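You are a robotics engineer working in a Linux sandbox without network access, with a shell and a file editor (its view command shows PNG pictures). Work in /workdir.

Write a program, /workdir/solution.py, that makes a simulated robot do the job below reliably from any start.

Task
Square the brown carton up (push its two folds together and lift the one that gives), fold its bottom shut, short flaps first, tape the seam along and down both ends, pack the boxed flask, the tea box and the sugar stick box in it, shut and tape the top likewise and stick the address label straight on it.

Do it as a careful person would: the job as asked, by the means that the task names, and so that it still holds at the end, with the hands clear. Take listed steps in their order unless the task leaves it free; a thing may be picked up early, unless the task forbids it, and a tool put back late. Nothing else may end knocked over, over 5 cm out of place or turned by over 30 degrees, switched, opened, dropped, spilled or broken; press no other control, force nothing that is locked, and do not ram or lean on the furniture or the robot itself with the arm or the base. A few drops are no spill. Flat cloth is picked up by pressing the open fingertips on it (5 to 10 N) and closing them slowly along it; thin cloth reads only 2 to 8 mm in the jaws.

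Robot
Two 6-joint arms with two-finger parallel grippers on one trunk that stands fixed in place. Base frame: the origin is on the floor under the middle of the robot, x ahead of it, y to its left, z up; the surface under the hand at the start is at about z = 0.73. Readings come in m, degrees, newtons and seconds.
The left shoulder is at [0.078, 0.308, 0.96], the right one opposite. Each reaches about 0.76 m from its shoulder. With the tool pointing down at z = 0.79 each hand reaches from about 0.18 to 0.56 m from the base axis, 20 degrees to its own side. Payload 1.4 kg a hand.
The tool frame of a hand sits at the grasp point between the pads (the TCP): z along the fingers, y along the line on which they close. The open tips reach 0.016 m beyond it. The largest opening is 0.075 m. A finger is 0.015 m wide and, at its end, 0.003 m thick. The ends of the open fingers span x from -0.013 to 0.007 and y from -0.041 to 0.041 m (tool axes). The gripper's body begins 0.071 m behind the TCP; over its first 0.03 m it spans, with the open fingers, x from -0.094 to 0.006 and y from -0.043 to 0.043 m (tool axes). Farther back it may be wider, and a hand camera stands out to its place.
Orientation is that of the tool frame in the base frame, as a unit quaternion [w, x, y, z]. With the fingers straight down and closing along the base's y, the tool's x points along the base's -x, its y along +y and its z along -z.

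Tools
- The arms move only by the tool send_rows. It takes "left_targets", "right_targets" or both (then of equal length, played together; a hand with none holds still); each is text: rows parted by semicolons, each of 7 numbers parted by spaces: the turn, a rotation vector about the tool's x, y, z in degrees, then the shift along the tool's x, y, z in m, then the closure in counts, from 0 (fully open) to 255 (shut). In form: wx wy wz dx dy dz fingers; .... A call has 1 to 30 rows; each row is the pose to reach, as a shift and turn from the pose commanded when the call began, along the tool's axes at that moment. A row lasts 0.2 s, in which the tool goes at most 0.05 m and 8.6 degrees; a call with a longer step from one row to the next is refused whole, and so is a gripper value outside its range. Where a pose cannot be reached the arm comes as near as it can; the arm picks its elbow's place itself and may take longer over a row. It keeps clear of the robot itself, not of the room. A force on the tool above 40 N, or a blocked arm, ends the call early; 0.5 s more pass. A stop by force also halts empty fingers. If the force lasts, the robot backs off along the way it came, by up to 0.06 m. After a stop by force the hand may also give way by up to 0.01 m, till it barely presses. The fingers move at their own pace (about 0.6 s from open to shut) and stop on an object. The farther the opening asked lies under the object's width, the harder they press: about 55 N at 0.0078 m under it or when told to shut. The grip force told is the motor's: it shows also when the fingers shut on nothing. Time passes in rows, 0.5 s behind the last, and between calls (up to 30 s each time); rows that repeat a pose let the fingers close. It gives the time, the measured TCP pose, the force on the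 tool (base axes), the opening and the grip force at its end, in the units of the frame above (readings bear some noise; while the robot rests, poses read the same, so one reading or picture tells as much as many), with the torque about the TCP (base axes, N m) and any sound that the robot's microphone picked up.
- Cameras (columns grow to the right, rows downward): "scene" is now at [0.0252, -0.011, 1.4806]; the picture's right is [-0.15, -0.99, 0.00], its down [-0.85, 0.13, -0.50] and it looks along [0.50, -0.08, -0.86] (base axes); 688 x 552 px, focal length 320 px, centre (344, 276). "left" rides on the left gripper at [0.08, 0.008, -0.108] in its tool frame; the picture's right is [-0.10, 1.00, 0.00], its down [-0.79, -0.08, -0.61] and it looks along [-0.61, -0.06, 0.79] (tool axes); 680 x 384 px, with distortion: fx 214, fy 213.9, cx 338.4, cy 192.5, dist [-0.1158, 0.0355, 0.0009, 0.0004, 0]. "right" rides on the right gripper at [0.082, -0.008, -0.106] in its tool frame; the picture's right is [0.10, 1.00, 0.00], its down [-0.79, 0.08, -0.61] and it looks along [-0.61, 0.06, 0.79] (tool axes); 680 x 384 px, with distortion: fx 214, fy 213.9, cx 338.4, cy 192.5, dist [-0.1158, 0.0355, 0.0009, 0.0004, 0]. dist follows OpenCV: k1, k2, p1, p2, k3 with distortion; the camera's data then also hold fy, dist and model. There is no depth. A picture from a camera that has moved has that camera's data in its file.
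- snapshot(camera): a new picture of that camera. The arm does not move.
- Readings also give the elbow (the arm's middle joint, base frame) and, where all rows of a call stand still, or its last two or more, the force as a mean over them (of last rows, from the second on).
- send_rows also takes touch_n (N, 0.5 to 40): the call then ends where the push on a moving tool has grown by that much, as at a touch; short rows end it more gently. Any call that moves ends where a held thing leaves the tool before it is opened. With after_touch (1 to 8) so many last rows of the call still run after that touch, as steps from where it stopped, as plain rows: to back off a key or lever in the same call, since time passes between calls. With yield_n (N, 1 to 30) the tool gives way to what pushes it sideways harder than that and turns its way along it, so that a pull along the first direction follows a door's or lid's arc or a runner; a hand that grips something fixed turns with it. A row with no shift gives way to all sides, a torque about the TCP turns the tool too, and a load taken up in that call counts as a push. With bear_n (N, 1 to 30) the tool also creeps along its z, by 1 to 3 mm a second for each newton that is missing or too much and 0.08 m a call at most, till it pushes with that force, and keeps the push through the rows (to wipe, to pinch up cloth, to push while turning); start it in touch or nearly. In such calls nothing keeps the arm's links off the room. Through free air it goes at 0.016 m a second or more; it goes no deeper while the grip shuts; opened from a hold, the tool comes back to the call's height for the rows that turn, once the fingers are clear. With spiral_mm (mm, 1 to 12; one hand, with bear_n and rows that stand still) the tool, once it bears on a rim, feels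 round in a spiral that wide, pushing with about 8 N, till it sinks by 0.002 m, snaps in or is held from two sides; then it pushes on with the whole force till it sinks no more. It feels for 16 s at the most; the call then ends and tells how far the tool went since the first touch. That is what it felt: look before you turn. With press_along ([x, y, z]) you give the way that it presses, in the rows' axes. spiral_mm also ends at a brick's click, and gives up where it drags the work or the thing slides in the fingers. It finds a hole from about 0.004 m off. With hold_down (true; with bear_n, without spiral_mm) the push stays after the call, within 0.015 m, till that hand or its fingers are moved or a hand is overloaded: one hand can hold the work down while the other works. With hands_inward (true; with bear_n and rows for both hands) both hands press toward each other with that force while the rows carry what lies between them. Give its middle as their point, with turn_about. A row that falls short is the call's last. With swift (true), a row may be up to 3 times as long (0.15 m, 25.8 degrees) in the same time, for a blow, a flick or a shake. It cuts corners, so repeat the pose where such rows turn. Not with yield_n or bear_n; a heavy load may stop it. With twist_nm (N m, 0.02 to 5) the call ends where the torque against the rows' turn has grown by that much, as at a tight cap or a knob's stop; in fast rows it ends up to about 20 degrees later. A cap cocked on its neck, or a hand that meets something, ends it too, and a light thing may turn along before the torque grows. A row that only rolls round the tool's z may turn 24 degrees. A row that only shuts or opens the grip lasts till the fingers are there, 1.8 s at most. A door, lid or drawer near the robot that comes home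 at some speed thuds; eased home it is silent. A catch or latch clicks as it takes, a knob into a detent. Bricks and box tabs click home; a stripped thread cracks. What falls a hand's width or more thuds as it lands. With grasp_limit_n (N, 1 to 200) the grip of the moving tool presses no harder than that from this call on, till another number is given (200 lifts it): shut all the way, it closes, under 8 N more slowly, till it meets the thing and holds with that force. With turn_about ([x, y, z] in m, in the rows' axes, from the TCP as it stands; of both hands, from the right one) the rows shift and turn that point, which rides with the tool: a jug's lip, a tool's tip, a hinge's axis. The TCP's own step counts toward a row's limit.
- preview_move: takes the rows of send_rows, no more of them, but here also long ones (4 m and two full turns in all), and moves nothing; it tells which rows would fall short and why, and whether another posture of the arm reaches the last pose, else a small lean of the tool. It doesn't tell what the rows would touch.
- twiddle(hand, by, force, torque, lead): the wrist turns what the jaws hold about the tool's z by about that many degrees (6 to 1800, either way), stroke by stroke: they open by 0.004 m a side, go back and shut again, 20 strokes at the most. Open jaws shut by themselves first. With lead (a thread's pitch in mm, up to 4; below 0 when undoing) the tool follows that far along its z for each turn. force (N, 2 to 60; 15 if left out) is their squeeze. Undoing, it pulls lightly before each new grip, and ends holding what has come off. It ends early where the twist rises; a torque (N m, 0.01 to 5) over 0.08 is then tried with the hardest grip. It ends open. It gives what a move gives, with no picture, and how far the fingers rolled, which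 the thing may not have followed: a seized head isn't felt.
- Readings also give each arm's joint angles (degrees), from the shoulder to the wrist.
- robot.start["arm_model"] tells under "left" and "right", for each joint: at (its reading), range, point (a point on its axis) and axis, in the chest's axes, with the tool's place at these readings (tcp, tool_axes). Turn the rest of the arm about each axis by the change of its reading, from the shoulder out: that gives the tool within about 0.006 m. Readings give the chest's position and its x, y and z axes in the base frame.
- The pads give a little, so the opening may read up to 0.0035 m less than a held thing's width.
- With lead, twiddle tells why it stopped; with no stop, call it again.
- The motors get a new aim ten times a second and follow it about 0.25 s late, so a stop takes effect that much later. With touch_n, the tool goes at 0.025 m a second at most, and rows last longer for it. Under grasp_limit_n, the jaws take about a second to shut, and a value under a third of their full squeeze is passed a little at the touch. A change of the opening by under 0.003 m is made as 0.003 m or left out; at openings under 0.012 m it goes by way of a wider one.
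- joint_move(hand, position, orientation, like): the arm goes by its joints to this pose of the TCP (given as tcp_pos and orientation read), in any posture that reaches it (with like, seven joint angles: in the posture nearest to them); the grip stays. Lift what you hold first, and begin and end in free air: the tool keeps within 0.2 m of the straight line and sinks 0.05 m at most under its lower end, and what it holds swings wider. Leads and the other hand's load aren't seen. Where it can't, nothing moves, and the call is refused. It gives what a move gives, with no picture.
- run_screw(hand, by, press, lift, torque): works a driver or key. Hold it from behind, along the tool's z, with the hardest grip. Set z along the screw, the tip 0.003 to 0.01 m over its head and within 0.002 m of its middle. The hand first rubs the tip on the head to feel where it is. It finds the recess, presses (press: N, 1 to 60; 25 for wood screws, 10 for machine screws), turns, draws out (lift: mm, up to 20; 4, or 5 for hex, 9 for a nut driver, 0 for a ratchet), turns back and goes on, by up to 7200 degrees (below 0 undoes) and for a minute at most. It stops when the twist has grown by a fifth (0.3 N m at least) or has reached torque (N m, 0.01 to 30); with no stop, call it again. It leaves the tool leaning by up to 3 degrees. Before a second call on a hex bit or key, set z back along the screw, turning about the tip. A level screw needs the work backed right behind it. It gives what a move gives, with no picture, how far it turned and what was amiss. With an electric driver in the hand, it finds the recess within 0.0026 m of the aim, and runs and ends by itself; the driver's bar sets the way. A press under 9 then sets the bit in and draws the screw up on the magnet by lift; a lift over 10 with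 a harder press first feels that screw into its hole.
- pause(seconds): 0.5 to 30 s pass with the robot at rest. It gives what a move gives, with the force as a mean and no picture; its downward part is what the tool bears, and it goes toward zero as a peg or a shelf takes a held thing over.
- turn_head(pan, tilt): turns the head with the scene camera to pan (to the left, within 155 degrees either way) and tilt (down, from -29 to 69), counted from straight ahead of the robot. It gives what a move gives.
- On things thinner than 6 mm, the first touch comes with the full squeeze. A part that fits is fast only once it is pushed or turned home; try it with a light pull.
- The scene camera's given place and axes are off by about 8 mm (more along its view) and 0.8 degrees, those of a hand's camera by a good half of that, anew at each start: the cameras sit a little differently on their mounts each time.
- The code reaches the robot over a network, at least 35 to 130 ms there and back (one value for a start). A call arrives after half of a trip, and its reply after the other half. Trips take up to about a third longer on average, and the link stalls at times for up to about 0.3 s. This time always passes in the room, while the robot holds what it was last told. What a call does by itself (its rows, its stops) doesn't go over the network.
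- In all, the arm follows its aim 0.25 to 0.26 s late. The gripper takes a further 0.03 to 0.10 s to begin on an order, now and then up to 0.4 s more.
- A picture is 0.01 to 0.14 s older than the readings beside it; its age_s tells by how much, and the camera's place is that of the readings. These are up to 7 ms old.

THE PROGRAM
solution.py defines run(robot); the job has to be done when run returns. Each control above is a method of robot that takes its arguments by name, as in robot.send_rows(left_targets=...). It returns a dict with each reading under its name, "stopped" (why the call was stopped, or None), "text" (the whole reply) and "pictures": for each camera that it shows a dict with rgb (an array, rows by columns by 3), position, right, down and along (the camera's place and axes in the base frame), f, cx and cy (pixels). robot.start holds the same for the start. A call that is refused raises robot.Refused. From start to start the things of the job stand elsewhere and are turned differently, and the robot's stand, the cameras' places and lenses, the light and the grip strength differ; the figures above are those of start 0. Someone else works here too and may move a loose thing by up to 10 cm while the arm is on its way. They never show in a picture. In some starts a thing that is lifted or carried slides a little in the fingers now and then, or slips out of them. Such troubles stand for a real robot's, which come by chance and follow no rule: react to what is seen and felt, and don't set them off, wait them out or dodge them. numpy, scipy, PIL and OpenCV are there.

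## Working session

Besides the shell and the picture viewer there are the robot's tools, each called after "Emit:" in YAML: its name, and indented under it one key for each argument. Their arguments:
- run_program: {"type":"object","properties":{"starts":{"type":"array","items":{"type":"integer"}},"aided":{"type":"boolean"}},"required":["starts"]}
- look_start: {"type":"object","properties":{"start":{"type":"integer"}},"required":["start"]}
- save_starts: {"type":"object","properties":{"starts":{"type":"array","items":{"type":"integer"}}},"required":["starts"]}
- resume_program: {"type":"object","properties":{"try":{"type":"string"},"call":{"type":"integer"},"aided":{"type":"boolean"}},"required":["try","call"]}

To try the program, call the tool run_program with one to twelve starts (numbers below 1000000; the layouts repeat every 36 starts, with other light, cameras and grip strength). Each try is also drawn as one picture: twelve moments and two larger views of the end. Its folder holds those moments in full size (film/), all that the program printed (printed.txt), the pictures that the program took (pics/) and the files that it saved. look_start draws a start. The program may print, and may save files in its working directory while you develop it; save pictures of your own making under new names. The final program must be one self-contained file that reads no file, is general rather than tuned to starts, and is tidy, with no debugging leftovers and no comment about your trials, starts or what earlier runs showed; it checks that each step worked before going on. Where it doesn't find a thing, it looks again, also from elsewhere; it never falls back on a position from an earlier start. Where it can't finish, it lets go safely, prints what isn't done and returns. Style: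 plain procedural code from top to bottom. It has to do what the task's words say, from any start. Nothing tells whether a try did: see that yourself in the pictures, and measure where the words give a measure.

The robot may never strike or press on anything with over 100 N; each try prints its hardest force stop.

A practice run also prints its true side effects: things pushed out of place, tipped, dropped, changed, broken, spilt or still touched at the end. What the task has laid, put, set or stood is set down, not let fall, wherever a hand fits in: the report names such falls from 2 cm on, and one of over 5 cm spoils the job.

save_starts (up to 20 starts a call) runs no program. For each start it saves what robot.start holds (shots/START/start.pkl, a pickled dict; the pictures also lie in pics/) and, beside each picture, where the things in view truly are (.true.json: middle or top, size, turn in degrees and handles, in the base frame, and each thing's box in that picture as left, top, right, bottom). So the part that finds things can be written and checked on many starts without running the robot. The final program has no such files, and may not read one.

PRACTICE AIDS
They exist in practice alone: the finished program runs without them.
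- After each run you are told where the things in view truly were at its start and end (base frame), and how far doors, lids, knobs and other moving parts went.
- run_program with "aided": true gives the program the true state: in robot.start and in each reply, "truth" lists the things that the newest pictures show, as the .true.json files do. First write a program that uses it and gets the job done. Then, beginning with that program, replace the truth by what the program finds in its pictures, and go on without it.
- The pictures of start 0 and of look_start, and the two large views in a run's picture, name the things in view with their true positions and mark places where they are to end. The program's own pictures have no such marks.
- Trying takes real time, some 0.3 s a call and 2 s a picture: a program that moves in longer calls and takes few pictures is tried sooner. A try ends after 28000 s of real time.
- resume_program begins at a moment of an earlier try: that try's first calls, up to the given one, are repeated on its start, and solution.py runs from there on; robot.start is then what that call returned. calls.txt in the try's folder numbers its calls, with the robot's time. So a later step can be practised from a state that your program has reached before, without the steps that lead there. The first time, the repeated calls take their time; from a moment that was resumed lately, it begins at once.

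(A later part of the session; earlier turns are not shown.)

```bash
cd /workdir/dev; cat flaps.py hold.py hold2.py gun2.py flip.py pack.py
```

```text
def long_flaps(box, goal_yaw):
    L = lambda *a, **k: at_box("left", box, *a, **k)
    R = lambda *a, **k: at_box("right", box, *a, **k)
    def rolled(side, phi, width=0.0, down=4, twist=0.45, out=0.0, rise=0.0, lean=None):
        r = 0.062
        return L(0.092 + out, side * (0.085 - r * sin(phi) + 0.002 * cos(phi)), r * cos(phi) + 0.002 * sin(phi) + rise, 70,
                 side * (phi if lean is None else lean), -90, width, push=(0, 0, -down), twist=side * twist)
    def press(h, f, n=0.022):
        return R(0.01, n, h, 32, np.interp(h, [0.02, 0.1], [0, 12]), -90, push=(0, -0.2 * f, -f), x=-0.013)
    jump("left", *rolled(1, 0, out=0.06, rise=0.03))
    jump("right", *R(-0.058, -0.02, 0.12, 38, 15, -90, x=-0.013))
    move("right", R(-0.058, -0.03, 0.07, 38, 6, -90, x=-0.013), R(-0.058, -0.036, 0.04, 38, 3, -90, x=-0.013), speed=0.06, grasp_limit_n=200)
    move("right", R(-0.058, -0.036, -0.016, 38, 3, -90, push=(0, 0, -5), x=-0.013), speed=0.05)
    move("left", rolled(1, 0, 0.06, 0, 0, 0.05, 0.01), rolled(1, 0, 0.06, 0, 0), speed=0.06)
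    move("left", rolled(1, 0, 0, 0, 0), grasp_limit_n=50)
    move("left", *[rolled(1, phi) for phi in (15, 30, 42, 52)], speed=0.05, spin=20); truth()
    move("right", R(-0.04, -0.036, 0.06, 38, 6, -90, x=-0.013), R(0.01, -0.02, 0.11, 34, 12, -90, x=-0.013), speed=0.08)
    box = (box[0], goal_yaw, box[2])
    move("left", rolled(1, 55), rolled(1, 66), rolled(1, 77), speed=0.05, spin=20); rep("77", ["left"]); truth()
    move("right", press(0.1, 0), press(0.04, 0), speed=0.1)
    follow({"right": [press(0.022, 0), press(0.016, 7)], "left": [rolled(1, 77), rolled(1, 77, 0, 1, 0.1)]}, speed=0.05); rep("taken"); truth()
    move("left", rolled(1, 77, 0.014, 0, 0), rolled(1, 77, 0.014, 0, 0), rolled(1, 77, 0.014, 0, 0, 0.06), speed=0.08); truth()
    move("right", press(0.006, 8), speed=0.05); rep("flat", ["right"]); truth()
    c, yaw = box_frame(); print(c, yaw); box = (c, yaw, box[2])
    move("left", rolled(1, 0, 0.06, 0, 0, 0.06, 0.02), rolled(-1, 0, 0.06, 0, 0, 0.06, 0.01), rolled(-1, 0, 0.06, 0, 0, -0.005), speed=0.1)
    move("left", rolled(-1, 0, 0, 0, 0, -0.005), grasp_limit_n=50); truth()
    move("left", *[rolled(-1, phi, down=2, out=-0.005) for phi in (15, 30, 45)], speed=0.05, spin=20); truth()
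    move("left", *[rolled(-1, phi, down=4, out=-0.005) for phi in (55, 66, 77)], speed=0.05, spin=20); rep("77", ["left"]); truth()
    move("right", press(0.03, 2), R(0.1, 0, 0.13, 20, 25, -90, 0.075), speed=0.08); rep("held"); truth(); truth("right")


def rolled(box, side, phi, width=0.0, down=4, twist=0.45, out=0.0, rise=0.0):
    r = 0.062
    return at_box("left", box, 0.09 + out, side * (0.085 - r * sin(phi) + 0.002 * cos(phi)), r * cos(phi) + 0.002 * sin(phi) + rise, 70,
                  side * phi, -90, width, push=(0, 0, -down), twist=side * twist)


def press(box, n, h, f, width=0.0):
    return at_box("right", box, 0.01, n, h, 32, np.interp(h, [0.02, 0.1], [0, 12]), -90, width, push=(0, 0, -f), x=-0.013)


def straddle(box, h, f=0.0, out=0.0, brace=0.0):
    return at_box("left", box, 0.095 + out, 0, h, 45, 0, -90, 0.044, push=(-brace, 0, -f), x=0.007)


def assume(hand, w):
    STATE["way"][hand] = w; STATE["aim"][hand] = sagged(hand, w[0], w[1], w[3], np.zeros(6))


def hand_over(box):
    move("right", press(box, 0.022, 0.05, 0), press(box, 0, 0.05, 0, 0.05), press(box, 0, 0.05, 0, 0.05), speed=0.08); truth()
    follow({"right": [press(box, 0, 0.022, 0, 0.05), press(box, 0, 0.016, 9, 0.05)], "left": [rolled(box, -1, 77), rolled(box, -1, 77, 0, 1, 0.1)]}, speed=0.06); rep("both"); truth()
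    move("left", rolled(box, -1, 77, 0.014, 0, 0, 0, 0.005), rolled(box, -1, 77, 0.014, 0, 0, 0, 0.005), rolled(box, -1, 77, 0.014, 0, 0, 0.07, 0.01), speed=0.08); truth()
    move("right", press(box, 0, 0.004, 15, 0.05), speed=0.06); rep("flat", ["right"]); truth()
    c, yaw = box_frame(); box = (c, yaw, box[2])
    move("left", straddle(box, 0.05, 0, 0.06), straddle(box, 0.04), straddle(box, 0.012), speed=0.1)
    follow({"left": [straddle(box, 0.004), straddle(box, 0.004, 14)], "right": [press(box, 0, 0.004, 15, 0.05), press(box, 0, 0.004, 0, 0.05)]}, speed=0.05)
    move("right", press(box, 0, 0.05, 0, 0.05), at_box("right", box, 0.14, 0, 0.13, 20, 25, -90, 0.075), speed=0.1); rep("held"); truth(); truth("left")
    return box


def across(box, s, h, f=0.0):
    """right hand's long edge laid across the seam"""
    c, yaw, rim = box
    R = tool(yaw, 46)
    seam = np.array([*c[:2], rim + 0.004 + h]) + s * heading(yaw + 90)
    return way(seam + 0.035 * heading(yaw) - R @ [-0.013, 0, 0.016], R, 0.0, -f * Z, seam)


def steady(box, h, f=0.0, brace=0.0):
    c, yaw, rim = box
    R = tool(yaw - 125, 55)
    tip = np.array([*c[:2], rim + 0.004 + h]) - 0.015 * heading(yaw + 90) + 0.03 * heading(yaw)
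    return way(tip - R @ [-0.013, 0, 0.016], R, 0.0, -f * Z + brace * heading(yaw + 90), tip)


def hand_over2(box):
    jump("right", *across(box, -0.02, 0.09))
    move("right", across(box, -0.02, 0.03), speed=0.08, grasp_limit_n=200); trim("right")
    follow({"right": [across(box, -0.02, 0.02), across(box, -0.02, 0.016, 8)], "left": [rolled(box, -1, 77), rolled(box, -1, 77, 0, 1, 0.1)]}, speed=0.06); rep("both"); truth()
    move("left", rolled(box, -1, 77, 0.014, 0, 0, 0, 0.005), rolled(box, -1, 77, 0.014, 0, 0, 0, 0.005), rolled(box, -1, 77, 0.014, 0, 0, 0.07, 0.01), speed=0.08); truth()
    move("right", across(box, -0.02, 0.0, 13), speed=0.06); rep("flat", ["right"]); truth()
    c, yaw = box_frame(); box = (c, yaw, box[2])
    move("left", straddle(box, 0.05, 0, 0.06), straddle(box, 0.04), straddle(box, 0.012), speed=0.1)
    follow({"left": [straddle(box, 0.004), straddle(box, 0.004, 15)], "right": [across(box, -0.02, 0, 13), across(box, -0.02, 0, 0)]}, speed=0.05)
    untrim("right")
    move("right", across(box, -0.02, 0.05), across(box, -0.12, 0.12), speed=0.1); rep("held"); truth()
    return box


ROLLER = np.array([0.1415, -0.0505, 0.0])
GRASP = np.array([-0.052, -0.018, -0.003])
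BALANCE = np.array([0.02, 0.0, 0.0])
HOLD = frame([sin(15), 0, -cos(15)], x=X)


def with_gun(G, point, spot, hold=HOLD, width=0.0, push=(0, 0, 0), weight=3.8):
    """The way of the right hand that puts the gun's `spot` at `point`, with the gun's axes G."""
    origin = np.asarray(point) - G @ spot
    p = origin + G @ GRASP
    push = np.asarray(push, float)
    return way(p, G @ hold, width, push + weight * Z, p, np.cross(point - p, push) + np.cross(origin + G @ BALANCE - p, weight * Z))


def upright(t, alpha):
    u = -cos(alpha) * Z - sin(alpha) * t
    w = np.cross(Z, t)
    return np.column_stack([u, np.cross(w, u), w])


def shift_gun(start, yaw, goal, goal_yaw):
    hold = tool(0, 65)
    def at(point, a, rise=0.0, width=0.0, weight=0.0):
        return with_gun(turn(Z, a), np.array([*point[:2], 0.756 + rise]), GRASP, hold, width, weight=weight)
    jump("right", *at(start, yaw, 0.09))
    move("right", at(start, yaw, 0.06, 0.06), at(start, yaw, 0, 0.06), speed=0.1)
    move("right", at(start, yaw), grasp_limit_n=200); rep("grip", ["right"])
    move("right", at(start, yaw, 0.015, weight=3.8), at(goal, goal_yaw, 0.015, weight=3.8), at(goal, goal_yaw, 0.002, weight=2), speed=0.1, spin=30)
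    move("right", at(goal, goal_yaw), at(goal, goal_yaw, 0, 0.06), at(goal, goal_yaw, 0, 0.06), at(goal, goal_yaw, 0.09, 0.06), speed=0.1)


def take_gun(point, yaw):
    def at(rise=0.0, width=0.0, weight=0.0):
        return with_gun(turn(Z, yaw), np.array([*point[:2], 0.756 + rise]), GRASP, HOLD, width, weight=weight)
    jump("right", *at(0.09))
    move("right", at(0.06, 0.06), at(0, 0.06), speed=0.1)
    move("right", at(), grasp_limit_n=200); rep("grip", ["right"])
    move("right", at(0.01, weight=3.8), at(0.1, weight=3.8), speed=0.1)


def gun_truth():
    truth(show=False); truth(show=False)
    g = TRUTH["red tape gun"]
    print(g["centre"], g["yaw"], g["tilt"])
    return np.array(g["centre"]) + turn(Z, g["yaw"]) @ GRASP, g["yaw"]


def taping(box, s, h, alpha, push=(0, 0)):
    c, yaw, rim = box
    t = heading(yaw + 90)
    return with_gun(upright(t, alpha), np.array([*c[:2], rim + 0.004 + h]) + s * t, ROLLER, push=push[0] * t + push[1] * Z)


def lay_gun(point, yaw):
    def at(rise=0.0, width=0.0, weight=0.0):
        return with_gun(turn(Z, yaw), np.array([*point[:2], 0.756 + rise]), GRASP, HOLD, width, weight=weight)
    glide("right", at(0.13, weight=3.8))
    move("right", at(0.03, weight=3.8), speed=0.15)
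    move("right", at(0.0, weight=3.8), at(-0.004), speed=0.05); rep("laid", ["right"])
    move("right", at(0, 0.05), at(0, 0.05), at(0, 0.05), at(0.09, 0.05), speed=0.1)


def tumble(c, yaw, goal, goal_yaw, toe=42, f=5):
    """Takes the near end of the bottom-up carton between the outer fingers and lifts it till the carton stands on its far end."""
    start = c[:2] - 0.1 * heading(yaw)[:2]
    def at(hand, k, gap, rise=0.0, f=0.0, back=0.0):
        side = SIDE[hand]
        part = min(k / 70, 1)
        a = yaw + (goal_yaw - yaw) * part
        t = side * heading(a + 90)
        R = turn(Z, a) @ turn(Y, np.interp(k, [0, 90], [22 if side > 0 else 44, 84 if side > 0 else 76]) - 90) @ turn(X, -side * toe) @ np.diag([-1.0, 1, -1])
        tip = np.array([*(start + (goal[:2] - start) * part), 0.73 + 0.2235 * sin(k) + 0.128 * cos(k) + rise]) + (0.0885 + gap) * t - back * heading(a)
        return way(tip - R @ [-0.003, side * 0.0375, 0.016], R, 0.075, -f * t + 0.4 * Z * (k > 0), tip)
    for hand in HANDS:
        jump(hand, *at(hand, 0, 0.07, 0.07, 0, 0.01))
    follow({h: [at(h, 0, 0.04, 0, 0, 0.01), at(h, 0, 0.015)] for h in HANDS}, speed=0.12, grasp_limit_n=200)
    for hand in HANDS:
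        trim(hand)
    follow({h: [at(h, 0, 0, 0, f)] for h in HANDS}, speed=0.06); rep("squeeze"); truth()
    follow({h: [at(h, k, 0, 0.005, f) for k in (10, 25, 45)] for h in HANDS}, speed=0.08, spin=30); rep("45"); truth()
    follow({h: [at(h, 60, 0, 0.012, f), at(h, 90, 0, 0.04, f)] for h in HANDS}, speed=0.08, spin=30); rep("up"); truth()
    follow({h: [at(h, 90, 0, -0.008, f)] for h in HANDS}, speed=0.06, spin=30); rep("down"); truth()
    untrim(*HANDS)
    follow({h: [at(h, 90, 0), at(h, 90, 0.02), at(h, 90, 0.05, 0.03)] for h in HANDS}, speed=0.1); truth()


def stand(start, yaw, goal, goal_yaw, high, first=22, last=70):
    """Pinches the upper near flap of the lying carton and stands it up; start: middle of the walls."""
    far = 0.189 if high < 0.2 else 0.104
    foot0 = np.array([*start[:2], 0.73]) + (far - 0.052) * heading(yaw)
    foot1 = np.array([*goal[:2], 0.73]) - (high + 0.002) / 2 * heading(goal_yaw)
    def at(k, pitch, flap, part, rise=0.0, back=0.0, width=0.0):
        a = yaw + (goal_yaw - yaw) * part
        hinge = far * (sin(k) * Z - cos(k) * X) + high * (cos(k) * Z + sin(k) * X)
        p = foot0 + (foot1 - foot0) * part + rise * Z + turn(Z, a) @ (hinge + (0.07 + back) * (sin(flap) * Z - cos(flap) * X))
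        return way(p, turn(Z, a) @ turn(Y, pitch) @ tool(20, 0, -90), width, 0.5 * Z * (k > 0))
    travel("right", at(0, first, 0, 0, 0.0, 0.06))
    move("right", at(0, first, 0, 0, 0, 0.05, 0.06), at(0, first, 0, 0, 0, 0, 0.06), speed=0.1)
    move("right", at(0, first, 0, 0), grasp_limit_n=15); rep("pinch", ["right"])
    move("right", at(22, 22, 22, 0, 0.004), at(40, 40, 40, 0.4, 0.012), at(55, 55, 55, 0.8, 0.012), at(last - 2, last - 2, last - 2, 1, 0.008), speed=0.12, spin=30); truth()
    move("right", *[at(k, last, last, 1, -0.002) for k in (last, 78)], speed=0.06, spin=25); truth()
    move("right", at(78, last, 72, 1, 0, 0, 0.02), at(78, last, 72, 1, 0, 0, 0.02), at(84, last - 2, 84, 1, 0, 0, 0.03), at(90, last - 4, 92, 1, 0, 0, 0.04), at(90, last - 4, 86, 1, 0, 0, 0.075),
         at(90, 56, 88, 1, 0, 0.05, 0.075), speed=0.06); truth()


SIZES = {"boxed flask": (0.17, 0.054, 0.054), "tea box": (0.115, 0.052, 0.042), "sugar stick box": (0.11, 0.045, 0.035)}
WEIGHT = {"boxed flask": 2.5, "tea box": 0.7, "sugar stick box": 1.0}


def holding(name, centre, G, pitch, ahead, width=0.0, weight=0.0, push=(0, 0, 0)):
    """The way of a hand that holds a box with its middle at `centre` and axes G."""
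    p = centre + G @ [ahead, 0, SIZES[name][2] / 2 - 0.007]
    return way(p, G @ tool(0, pitch), width, weight * Z + push, centre)


def take_box(hand, name, centre, yaw, pitch, ahead):
    length, width, height = SIZES[name]
    def at(rise, *rest):
        return holding(name, np.array([*centre[:2], 0.73 + height / 2 + rise]), turn(Z, yaw), pitch, ahead, *rest)
    set_grip(hand, 0.075)
    travel(hand, at(0.06, 0.075))
    move(hand, at(0.035, 0.075), speed=0.1); trim(hand)
    move(hand, at(0, 0.075), speed=0.08)
    move(hand, at(0), grasp_limit_n=14); rep("grip " + name, [hand])
    WORLD.pop(name)
    move(hand, at(0.01, 0, WEIGHT[name]), at(0.07, 0, WEIGHT[name]), speed=0.1); rep("lifted", [hand])
    p, R = at(0)[:2]
    points = np.array([*centre[:2], 0.73 + height / 2]) + np.outer(np.linspace(-0.5, 0.5, 4) * (length - width), heading(yaw))
    HELD[hand] = np.c_[(points - p) @ R, np.full(4, 0.7 * width)]


def pack_box(name, c, yaw, pitch, ahead, s, n0, n1, tilt):
    length, width, height = SIZES[name]
    def at(n, rise, lean=tilt, opening=0.0, weight=WEIGHT[name], along=s):
        low = width / 2 * sin(abs(lean)) + height / 2 * cos(lean)
        centre = np.array([*c[:2], 0.7375 + low + rise]) + along * heading(yaw - 90) + n * heading(yaw)
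        return holding(name, centre, turn(Z, yaw - 90) @ turn(X, lean) @ turn(Y, -np.interp(rise, [0.1, 0.22], [0, 8])), pitch, ahead, opening, weight)
    travel("left", at(0, 0.22, 0, along=0.01))
    move("left", at(0, 0.2, 0, along=0.01), speed=0.06); trim("left"); rep("over", ["left"]); truth(); truth("left")
    move("left", at(0, 0.13, 0, along=0.015), at(n0 / 2, 0.09, tilt / 2), at(n0, 0.06), speed=0.08); rep("in", ["left"]); truth()
    move("left", at(n0, 0.008), at(n1, 0.005), speed=0.05); rep("aside", ["left"]); truth()
    move("left", at(n1 - 0.003 * np.sign(tilt), -0.004, weight=0), speed=0.04); rep("down", ["left"]); truth("left")
    n = n1 - 0.003 * np.sign(tilt)
    HELD["left"] = np.zeros((0, 4))
    move("left", *[at(n, 0, opening=width + 0.006, weight=0)] * 3, at(n - 0.04 * np.tan(np.radians(tilt)), 0.04, opening=width + 0.006, weight=0), speed=0.05); truth()
    move("left", at(0, 0.1, 0, 0.04, 0, 0.02), at(0, 0.22, 0, 0.04, 0, 0.01), speed=0.12); truth(); truth("left")
    print(TRUTH[name])


def upright_frame():
    truth(show=False); truth(show=False)
    c = TRUTH["brown carton"]
    yaw = (c["yaw"] + 90 + 60) % 180 - 60
    m = np.array(c["centre"])
    other = np.array(TRUTH["back wall"]["centre"])
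    return m + 0.087 * np.sign((other - m) @ heading(yaw)) * heading(yaw), yaw
```

```bash
cd /workdir/dev; cat steps.py steps2.py steps4.py steps5.py; for f in ex25 ex28 ex29 ex30 ex31 ex33 ex36; do echo "## $f"; cat $f.py; done; tail -3 ../runs/076_start22/calls.txt
```

```text
def heading(degrees):
    return np.array([np.cos(np.radians(degrees)), np.sin(np.radians(degrees)), 0.0])


def shift_item(name, x, y, yaw):
    t = TRUTH[name]
    c = np.array(t["centre"]); length, width, height = t["size"]
    c[2] = 0.73 + max(0.022, height - 0.02)
    goal = np.array([x, y, c[2]])
    best = max((min(ik("left", c, tool(a, 90 - b))[1], ik("left", c + 0.08 * Z, tool(a, 90 - b))[1], ik("left", goal + 0.08 * Z, tool(yaw, 90 - b))[1], 15) - 0.1 * abs(b - 10), a, b)
               for a in (t["yaw"], t["yaw"] + 180) for b in range(-10, 50, 5))
    R, Rg = tool(best[1], 90 - best[2]), tool(yaw, 90 - best[2])
    jump("left", c + 0.08 * Z, R)
    move("left", (c + 0.04 * Z, R, counts(width + 0.02)), (c, R), speed=0.1)
    move("left", (c, R, 255), grasp_limit_n=12)
    rep("grip " + name, ["left"])
    move("left", (c + 0.075 * Z, R), (goal + 0.075 * Z, Rg)); rep("carry", ["left"])
    move("left", (goal - 0.002 * Z, Rg), speed=0.08)
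    move("left", (goal, Rg, counts(width + 0.02)))
    move("left", (goal + 0.08 * Z, Rg))


def drag(x, y, yaw):
    c = TRUTH["brown carton"]
    a = c["yaw"] + 90
    p = np.array(c["centre"]) - 0.04 * heading(a + 90); p[2] = 0.744 + 0.015
    g = np.array([x, y, p[2]]) - 0.04 * heading(yaw + 90)
    R, Rg = tool(a, 75), tool(yaw, 75)
    jump("right", p + 0.06 * Z, R)
    move("right", (p + 0.01 * Z, R, 0), leaning("right", p, R, -5 * Z), speed=0.08); rep("press", ["right"])
    d = unit(g - p)
    move("right", leaning("right", g, Rg, -5 * Z + 2.5 * d), speed=0.08, spin=20); rep("dragged", ["right"])
    move("right", (pose("right")[0] + 0.08 * Z, Rg))


def square(top=118):
    c = TRUTH["brown carton"]
    u = turn(Z, c["yaw"] + 90) @ X; v = np.cross(Z, u)
    fl = np.array(c["centre"]) + 0.12 * v; fl[2] = 0.73
    fr = fl - 0.41 * v
    down = turn(v, -20) @ frame(-Z, x=-u)
    RL = turn(u, -47) @ down; RR = turn(u, 45) @ down
    tipl = np.array([0, 0, 0.016]); tipr = np.array([0, -0.039, 0.016])
    pl = fl + 0.018 * v - RL @ tipl
    pr = fr - 0.02 * v - RR @ tipr
    jump("left", pl + 0.1 * Z, RL); jump("right", pr + 0.1 * Z, RR)
    follow({"left": [(pl + 0.02 * Z, RL, 255)], "right": [(pr + 0.02 * Z, RR, 0)]}, grasp_limit_n=200)
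    follow({"left": [(pl - 0.006 * Z, RL)], "right": [(pr - 0.006 * Z, RR)]}, speed=0.03); rep("touch"); print(pl, pr)
    pl[2] = pose("left")[0][2]; pr[2] = pose("right")[0][2]
    follow({"left": [leaning("left", pl - 0.018 * v, RL, -4 * v - 2 * Z)], "right": [leaning("right", pr + 0.02 * v, RR, 4 * v - 1 * Z)]}, speed=0.04); rep("push"); truth()
    pl = pose("left")[0]; pr = pose("right")[0]
    def fold(a):
        return 0.17 * ((1 - np.cos(np.radians(a))) * v + np.sin(np.radians(a)) * Z)
    lift = 0.41 * ((1 - np.cos(np.radians(15))) * v + np.sin(np.radians(15)) * Z)
    d = unit(0.41 * v - lift)
    for f in (4, 7, 10, 13):
        follow({"left": [leaning("left", pl, RL, -f * v - 2 * Z)], "right": [leaning("right", pr + lift, RR, f * d + 0.7 * Z)]}, speed=0.06); rep("f %d" % f); truth()
    for a in (55, 75, 90, 105, top):
        d = unit(0.41 * v - fold(a))
        follow({"left": [leaning("left", pl, RL, -3 * v - 2 * Z)], "right": [leaning("right", pr + fold(a), RR, 3.5 * d)]}, speed=0.06); rep("arc %d" % a); truth()
    p = pose("right")[0]
    move("right", (p - 0.06 * v + 0.01 * Z, RR), (p - 0.16 * v + 0.04 * Z, RR), speed=0.06); truth()
    move("left", (pl + 0.04 * v + 0.02 * Z, RL), (pl + 0.1 * v + 0.12 * Z, RL)); truth()



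def cos(degrees):
    return np.cos(np.radians(degrees))


def sin(degrees):
    return np.sin(np.radians(degrees))


def square2(top=145):
    c = TRUTH["brown carton"]
    u = turn(Z, c["yaw"] + 90) @ X; v = np.cross(Z, u)
    fl = np.array(c["centre"]) + 0.12 * v; fl[2] = 0.73
    fr = fl - 0.41 * v
    RL = turn(u, -47) @ turn(v, -20) @ frame(-Z, x=-u)
    pl = fl + 0.018 * v - RL @ [0, 0, 0.016]
    spot = np.array([0, 0.007, 0.006])
    def axes(lean):
        return turn(u, -lean) @ turn(v, -np.interp(lean, [20, 40], [8, 22])) @ frame(-Z, x=-u)
    def right(length, tilt, lean, push):
        C = A + length * (-cos(tilt) * v + sin(tilt) * Z)
        return leaning("right", C - axes(lean) @ spot, axes(lean), push, C)
    def along(tilt):
        return cos(tilt) * v - sin(tilt) * Z
    RR = axes(-15)
    pr = fr - 0.02 * v - RR @ [0, 0, 0.016]
    jump("left", pl + 0.1 * Z, RL); jump("right", pr + 0.1 * Z, RR)
    follow({"left": [(pl + 0.02 * Z, RL, 255)], "right": [(pr + 0.02 * Z, RR, 255)]}, grasp_limit_n=200)
    follow({"left": [(pl - 0.006 * Z, RL)], "right": [(pr - 0.004 * Z, RR)]}, speed=0.03); rep("touch")
    pl[2] = pose("left")[0][2]; pr[2] = pose("right")[0][2]
    follow({"left": [leaning("left", pl - 0.018 * v, RL, -4 * v - 4 * Z)], "right": [leaning("right", pr + 0.02 * v, RR, 6 * v - 1 * Z)]}, speed=0.04); rep("push")
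    pl = pose("left")[0]; p, R = pose("right")
    A = p + R @ spot + 0.41 * v
    follow({"left": [leaning("left", pl, RL, -4 * v - 4 * Z)], "right": [right(0.41, t, 1.2 * t - 15, 6 * along(t) + 0.4 * Z) for t in (5, 10, 15, 20, 25, 30)]}, speed=0.1); rep("tilt", ["right"]); truth()
    for f in (12, 16, 19, 22, 25, 28, 31):
        follow({"left": [leaning("left", pl, RL, -0.3 * f * v - (3 + 0.2 * f) * Z)] * 4, "right": [right(0.41, 30, 21, f * along(30) + 0.4 * Z)] * 4}, speed=0.08)
        p, R = pose("right")
        span = np.linalg.norm(p + R @ spot - A)
        print("f", f, round(span, 3), force("right").round())
        if span < 0.39:
            break
    def arc(a):
        x, z = 0.237 + 0.167 * cos(a), 0.167 * sin(a)
        tilt = np.degrees(np.arctan2(z, x))
        return right(np.hypot(x, z), tilt, np.interp(a, [70, 105, 125], [15, 33, 40]), 3 * along(np.interp(a, [90, 120], [tilt, 85])))
    for a in (75, 90, 105):
        follow({"left": [leaning("left", pl, RL, -2 * v - 3 * Z)], "right": [arc(a)]}, speed=0.06); truth()
    move("left", (pl + 0.06 * v + 0.03 * Z, RL), (pl + 0.2 * v + 0.15 * Z, RL)); truth()
    for a in range(115, top + 1, 10):
        move("right", arc(a), speed=0.06); truth()
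    move("right", *[arc(a) for a in range(top, 80, -10)], speed=0.06); truth()
    p, R = pose("right")
    move("right", (p - 0.05 * v + 0.04 * Z, R), speed=0.06); truth()


def carton_frame():
    truth(show=False)
    c = TRUTH["brown carton"]
    return np.array(c["centre"]), c["yaw"]


def tumble(start, yaw, goal, goal_yaw, long_half, high_half, toe=45, p0=22):
    """start, goal: centre over the table; long_half: half extent away from the robot at the start"""
    def at(hand, k, gap, rise, f):
        s = SIDE[hand]
        a = yaw + (goal_yaw - yaw) * k / 90
        v = heading(a + 90)
        R = turn(Z, a) @ turn(Y, p0 + k - 90) @ turn(X, -s * toe) @ np.diag([-1.0, 1, -1])
        c = np.array([*(np.array(start[:2]) + (np.array(goal[:2]) - start[:2]) * k / 90), 0.73 + long_half * sin(k) + high_half * cos(k) + rise])
        tip = c + s * (0.1235 + gap) * v
        return leaning(hand, tip - 0.016 * R[:, 2], R, -s * f * v + (0.4 * Z if rise > 0 else 0 * Z), tip) + (255,)
    for hand in HANDS:
        p, R, _ = at(hand, 0, 0.04, 0, 0)
        jump(hand, p + 0.1 * Z, R)
    follow({h: [at(h, 0, 0.04, 0, 0), at(h, 0, 0.01, 0, 0)] for h in HANDS}, speed=0.12)
    follow({h: [at(h, 0, 0, 0, 6)] for h in HANDS}, speed=0.05); rep("squeeze"); truth()
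    follow({h: [at(h, k, 0, 0.015, 6) for k in (0, 15, 30, 45)] for h in HANDS}, speed=0.08, spin=25); truth()
    follow({h: [at(h, k, 0, 0.015, 6) for k in (60, 75, 90)] + [at(h, 90, 0, -0.004, 6)] for h in HANDS}, speed=0.08, spin=25); rep("down"); truth()
    follow({h: [at(h, 90, 0.0, 0, 0), at(h, 90, 0.04, 0, 0)] for h in HANDS}, speed=0.08); truth()


def short_flaps(c, yaw, goal, goal_yaw, rim, lean=20, shift=-0.02):
    """c: middle; yaw: heading of the long walls' normal"""
    def at(hand, c, yaw, out, up, width, push=(0, 0), toe=0, inner=False):
        s = SIDE[hand]
        u, t = heading(yaw), s * heading(yaw + 90)
        R = turn(u, s * toe) @ tool(yaw, 90 - lean)
        tip = np.array([*c[:2], rim + up]) + (0.1218 + out) * t + shift * u
        spot = np.array([0, -s * 0.041 if inner else 0, 0.016])
        return leaning(hand, tip - R @ spot, R, push[0] * t + push[1] * Z, tip) + (counts(width),)
    def both(*ways, **options):
        return follow({h: [way(h) for way in ways] for h in HANDS}, **options)
    for h in HANDS:
        jump(h, *at(h, c, yaw, 0, 0.115, 0.06)[:2])
    both(lambda h: at(h, c, yaw, 0, 0.11, 0.06), lambda h: at(h, c, yaw, 0, 0.06, 0.06), speed=0.08)
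    both(lambda h: at(h, c, yaw, 0, 0.06, 0), grasp_limit_n=15)
    both(lambda h: at(h, goal, goal_yaw, 0, 0.062, 0, (5, 0.3)), speed=0.05); rep("pull"); truth()
    c, yaw = goal, goal_yaw
    both(lambda h: at(h, c, yaw, 0, 0.062, 0), lambda h: at(h, c, yaw, 0, 0.062, 0.04), lambda h: at(h, c, yaw, 0, 0.105, 0.04), speed=0.08); truth()
    def arc(phi, r, f=3):
        return lambda h: at(h, c, yaw, 0.004 * cos(phi) - r * sin(phi), r * cos(phi) + 0.004 * sin(phi), 0.075, (-f * cos(phi), -f * sin(phi)), inner=True)
    both(lambda h: at(h, c, yaw, 0.02, 0.105, 0.075, inner=True), lambda h: at(h, c, yaw, 0.02, 0.068, 0.075, inner=True), speed=0.1)
    both(*[arc(phi, 0.068) for phi in (0, 15, 30)], speed=0.05); rep("30"); truth()
    both(arc(45, 0.068), arc(60, 0.063), arc(75, 0.056), arc(90, 0.052), speed=0.05); rep("90"); truth()
    both(arc(115, 0.054), speed=0.05); rep("115"); truth()
    both(lambda h: at(h, c, yaw, -0.004, -0.022, 0, (0, -3)), grasp_limit_n=25); rep("pinch"); truth()
    both(lambda h: at(h, c, yaw, -0.004, -0.022, 0.06), lambda h: at(h, c, yaw, -0.004, -0.022, 0.06), lambda h: at(h, c, yaw, 0, 0.11, 0.06), speed=0.06); truth()


def reaching(hand, tip, R0, spot=(0, 0, 0), least=0, margin=7, toward=None):
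    """R0 leaned away from the shoulder just as far as the arm needs it"""
    out = tip - [0.06, 0.3 * SIDE[hand], 0] if toward is None else toward
    best = None
    for lean in range(least, 75):
        R = turn(np.cross(out, Z), lean) @ R0
        p = tip - R @ np.asarray(spot, float)
        m = ik(hand, p, R)[1]
        if m >= margin:
            return p, R
        if best is None or m > best[0]:
            best = (m, p, R)
    return best[1:]


def steer(c, yaw, goal, goal_yaw, rim):
    """left hand takes the far long flap and moves the carton"""
    def at(c, yaw, up, width, lean=None):
        tip = np.array([*c[:2], rim + up]) + 0.0868 * heading(yaw) + 0.06 * heading(yaw + 90)
        if lean is None:
            return reaching("left", tip, tool(yaw - 90, 90), toward=heading(yaw - 90), least=45) + (counts(width),)
        return tip, tool(yaw - 90, 90 - lean), counts(width)
    jump("left", *at(c, yaw, 0.125, 0.06)[:2])
    low = at(c, yaw, 0.06, 0.06)
    lean = np.degrees(np.arccos(-low[1][2, 2])); print("lean", lean)
    move("left", at(c, yaw, 0.115, 0.06), low, speed=0.08)
    move("left", at(c, yaw, 0.06, 0, lean), grasp_limit_n=30)
    move("left", *[at(c[:2] + (goal - c[:2]) * f, yaw + (goal_yaw - yaw) * f, 0.062, 0, lean) for f in (0.25, 0.5, 0.75, 1)], speed=0.06, spin=20); rep("steered", ["left"])
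    move("left", at(goal, goal_yaw, 0.06, 0.06, lean), at(goal, goal_yaw, 0.06, 0.06, lean), at(goal, goal_yaw, 0.06, 0.06, lean), at(goal, goal_yaw, 0.125, 0.06), speed=0.08); truth()


def long_flaps(c, yaw, rim, toe=25):
    def at(hand, out, up, push=(0, 0)):
        s = SIDE[hand]
        n = s * heading(yaw)
        tip = np.array([*c[:2], rim + up]) + (0.085 + out) * n
        if hand == "left":
            R = turn(heading(yaw - 90), -toe) @ tool(yaw - 90, 38)
        else:
            R = tool(yaw, 55)
        return leaning(hand, tip - R @ [0, 0, 0.016], R, push[0] * n + push[1] * Z, tip) + (255,)
    def both(*ways, **options):
        return follow({h: [way(h) for way in ways] for h in HANDS}, **options)
    def arc(phi, r, f=3.5):
        return lambda h: at(h, 0.008 * cos(phi) - r * sin(phi), r * cos(phi) + 0.008 * sin(phi), (-f * cos(phi), -f * sin(phi)))
    for h in HANDS:
        jump(h, *at(h, 0.05, 0.125)[:2])
    both(lambda h: at(h, 0.04, 0.062), lambda h: at(h, 0.015, 0.062), speed=0.08, grasp_limit_n=200); truth()
    both(*[arc(phi, 0.062) for phi in (0, 15, 30)], speed=0.05); rep("30"); truth()
    both(arc(45, 0.062), arc(60, 0.062, 4), speed=0.05); rep("60"); truth()
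    both(arc(75, 0.062, 5), arc(90, 0.062, 6), speed=0.05); rep("90"); truth()
    both(arc(90, 0.062, 10), speed=0.05); rep("90"); truth()
    both(arc(60, 0.062, 0), arc(30, 0.062, 0), lambda h: at(h, 0.02, 0.11), speed=0.08); truth()
## ex25


def main(robot):
    c, yaw = box_frame(); print(c, yaw)
    box = (c, yaw, 0.917)
    assume("left", rolled(box, -1, 77)); assume("right", press(box, 0.022, 0.006, 8))
    move("right", press(box, 0.022, 0.03, 2), at_box("right", box, 0.1, 0, 0.13, 20, 25, -90, 0.075), speed=0.08)
    robot.turn_head(pan=-25, tilt=55)
    TRUTH.setdefault("red tape gun", {'centre': [0.531, -0.549, 0.759], 'yaw': 14.0, 'tilt': 0})
    p, a = gun_truth()
    shift_gun(p, a, [0.40, -0.55], 65)
    goal = np.array([0.44, -0.10, 0])
    move("left", *[rolled((c + (goal - c) * f, yaw + (55 - yaw) * f, 0.917), -1, 77, down=2) for f in np.linspace(0.1, 1, 10)], speed=0.06, spin=20); rep("steered", ["left"])
    p, a = gun_truth()
    if MOCK: p, a = [0.40, -0.55], 65
    take_gun(p, a)
    robot.turn_head(pan=-10, tilt=58)
    c, yaw = box_frame(); print(c, yaw)
    if MOCK: c, yaw = goal, 55
    box = (c, yaw, 0.917)
    move("right", taping(box, -0.24, 0.0, 0), taping(box, -0.17, -0.06, 0), speed=0.15); rep("before", ["right"])
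    gun_truth(); truth("right"); truth("left")
## ex28


def main(robot):
    c, yaw = box_frame(); print(c, yaw)
    box = (c, yaw, 0.917)
    assume("left", rolled(box, -1, 77, down=2))
    p, a = gun_truth()
    robot.turn_head(pan=-10, tilt=58)
    box = hand_over2(box)
    if MOCK: p, a = [0.40, -0.55], 65
    take_gun(p, a)
    c, yaw = box_frame(); print(c, yaw)
    box = (c, yaw, 0.917)
    move("right", taping(box, -0.24, 0.0, 0), taping(box, -0.17, -0.06, 0), speed=0.15); rep("before", ["right"])
    gun_truth()
## ex29


def main(robot):
    c, yaw = box_frame(); print(c, yaw)
    box = (c, yaw, 0.917)
    T = lambda *a: taping(box, *a)
    assume("left", straddle(box, 0.004, 15)); assume("right", T(-0.17, -0.06, 0))
    def roller():
        p, R = pose("right"); G = R @ HOLD.T; r = p + G @ (ROLLER - GRASP) - [*c[:2], 0.921]
        return np.array([r @ heading(yaw + 90), r @ heading(yaw), r[2]])
    def show(tag, cam="left"):
        print(tag, roller().round(3), force("right").round(), STATE["last"].get("heard", ""))
        if cam: truth(cam)
    move("right", T(-0.15, -0.06, 0), speed=0.04); trim("right"); show("before")
    follow({"right": [T(-0.1355, -0.06, 0), T(-0.1355, -0.06, 0, (6, 0))], "left": [straddle(box, 0.004, 15), straddle(box, 0.004, 16, 0, 2)]}, speed=0.04); show("wall", None)
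    wall = roller()[0]
    move("right", T(wall, -0.005, 3, (5, 1.5)), speed=0.04); show("up")
    h = -0.005
    while h < 0.04 and roller()[0] < wall + 0.014:
        h += 0.004
        move("right", T(wall, h, 6, (4, 1.5)), speed=0.04); show("step %.3f" % h, None)
    s, _, top = roller()
    show("over")
    move("right", T(s + 0.002, top, 8, (2, -7)), speed=0.06); show("landed")
    top = roller()[2]
    move("right", T(-0.02, top, 8, (1.5, -8)), speed=0.04); show("along")
    move("left", straddle(box, 0.004, 0), straddle(box, 0.04, 0, 0.02), at_box("left", box, 0.1, 0.14, 0.06, 45, 0, -90, 0), speed=0.1); show("left out", "scene")
    move("right", T(0.04, top, 25, (1.5, -8)), T(0.105, top, 42, (1.5, -8)), speed=0.04); show("along", "scene")
## ex30


def main(robot):
    c, yaw = box_frame(); print(c, yaw)
    box = (c, yaw, 0.917)
    side = [0.0]
    T = lambda *a: taping((c + side[0] * heading(yaw), yaw, 0.917), *a)
    assume("right", T(0.004, 0.01, 8, (1.5, -9)))
    def roller():
        p, R = pose("right"); G = R @ HOLD.T; r = p + G @ (ROLLER - GRASP) - [*c[:2], 0.921]
        return np.array([r @ heading(yaw + 90), r @ heading(yaw), r[2]])
    def show(tag, cam=None):
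        print(tag, roller().round(3), force("right").round(), STATE["last"].get("heard", ""))
        side[0] -= 0.6 * roller()[1]
        if cam: truth(cam)
    move("right", T(0.0, 0.01, 8, (0, -6)), speed=0.04); show("start")
    for s in (-0.04, -0.08, -0.1):
        move("right", T(s, 0.01, 8, (0, -6)), speed=0.05); show("back")
    for s, a in ((-0.05, 8), (0, 15), (0.05, 28), (0.1, 42)):
        move("right", T(s, 0.01, a, (1, -6)), speed=0.06); show("along", "scene" if s == 0 else None)
    move("left", steady(box, 0.06), steady(box, 0.01), speed=0.1)
    move("left", steady(box, 0, 20), speed=0.08); rep("steady", ["left"]); truth()
    move("right", T(0.115, 0.01, 45, (1, -4)), speed=0.05); show("edge")
    move("right", T(0.125, 0.012, 45), T(0.142, 0.008, 45), T(0.142, -0.015, 45), speed=0.05); show("round")
    follow({"right": [T(0.1355, -0.015, 45, (-6, 0))], "left": [steady(box, 0, 20, 1)]}, speed=0.05); show("wall", "scene")
    move("right", T(0.1355, -0.055, 45, (-6, -1)), speed=0.04); show("down", "scene")
    move("right", T(0.1355, -0.055, 25, (-6, 0)), speed=0.04); show("tilt")
    move("right", T(0.14, -0.055, 30), T(0.17, -0.03, 40), T(0.17, 0.04, 40), speed=0.06); show("away")
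    move("left", steady(box, 0, 0), steady(box, 0.06), speed=0.08)
    move("right", T(0.1, 0.08, 20), T(-0.25, 0.08, 0), speed=0.15); show("clear", "scene")
## ex31


def main(robot):
    c, yaw = box_frame(); print(c, yaw)
    box = (c, yaw, 0.917)
    side = [-0.006]
    T = lambda *a: taping((c + side[0] * heading(yaw), yaw, 0.917), *a)
    assume("right", T(0.1, 0.01, 42, (1, -6)))
    def roller():
        p, R = pose("right"); G = R @ HOLD.T; r = p + G @ (ROLLER - GRASP) - [*c[:2], 0.921]
        return np.array([r @ heading(yaw + 90), r @ heading(yaw), r[2]])
    def show(tag, cam=None):
        print(tag, roller().round(3), force("right").round(), STATE["last"].get("heard", ""))
        side[0] -= 0.6 * roller()[1]
        if cam: truth(cam)
    move("left", steady(box, 0.04), steady(box, 0.01), speed=0.1)
    move("left", steady(box, 0, 15), speed=0.08); rep("steady", ["left"]); truth()
    s = 0.1
    while s < 0.17 and roller()[2] > -0.005:
        s += 0.01
        move("right", T(s, 0.01, 45, (1, -5)), speed=0.05); show("edge")
    move("right", T(0.138, -0.025, 45), T(0.1355, -0.025, 45, (-6, 0)), speed=0.05); show("wall", "scene")
    move("right", T(0.1355, -0.008, 45, (-6, 0)), speed=0.04); show("up")
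    move("right", T(0.1355, -0.06, 45, (-6, -1)), speed=0.04); show("down", "scene")
    move("right", T(0.1355, -0.06, 25, (-6, 0)), speed=0.04); show("tilt")
    move("right", T(0.14, -0.055, 30), T(0.17, -0.03, 40), T(0.17, 0.04, 40), speed=0.06); show("away")
    move("left", steady(box, 0, 0), steady(box, 0.04), at_box("left", box, 0.1, 0.16, 0.06, 45, 0, -90, 0), speed=0.1)
    move("right", T(0.1, 0.1, 20), T(-0.2, 0.12, 0), speed=0.15); show("clear", "scene")
## ex33


def main(robot):
    c, yaw = box_frame(); print(c, yaw)
    if MOCK: c, yaw = np.array([0.4631, -0.0938, 0.866]), 64
    goal = np.array([0.46, -0.11, 0])
    tumble(c, yaw - 90, goal, 0)
    print(TRUTH["brown carton"])
    jump("left", [0.3, 0.25, 1.0], tool(-20, 60))
    stand(goal + 0.007 * X, 0, np.array([0.43, -0.12, 0]), 5, 0.243, 10, 66)
    print(TRUTH["brown carton"])
## ex36


def main(robot):
    truth(); truth()
    TRUTH.setdefault("boxed flask", {"centre": [0.392, 0.387, 0.757], "yaw": 174.0, "size": SIZES["boxed flask"]})
    world()
    goal = np.array([0.467, -0.11, 0])
    obstacle("carton", goal - 0.042 * X, 0, 0.19, 0.177, 0.247)
    travel("left", way([0.3, 0.3, 1.0], tool(0, 60)))
    stand(goal, -3, np.array([0.45, -0.05, 0]), -40, 0.243, 20, 66)
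    c, yaw = upright_frame(); print(c, yaw)
    if MOCK: c, yaw = np.array([0.45, -0.05, 0]), 50
    obstacle("carton", c, yaw, 0.18, 0.25, 0.19)
    travel("right", way([0.3, -0.42, 1.0], tool(-20, 60)))
    for name, ahead, s, n0, n1, tilt in (("boxed flask", 0, 0.02, 0.03, 0.052, 22), ("tea box", 0.02, 0.0, -0.02, 0.005, 12), ("sugar stick box", 0.0, 0.05, -0.052, -0.052, -22)):
        t = TRUTH[name]
        take_box("left", name, np.array(t["centre"]), (t["yaw"] + 135) % 180 - 135, 62, ahead)
        if not MOCK: c, yaw = upright_frame(); print(c, yaw)
        obstacle("carton", c, yaw, 0.18, 0.25, 0.19)
        pack_box(name, c, yaw, 62, ahead, s, n0, n1, tilt)
    travel("left", way([0.3, 0.3, 1.0], tool(0, 60))); truth()
326 439.4 s snapshot
327 442.3 s send_rows
328 442.4 s snapshot
```

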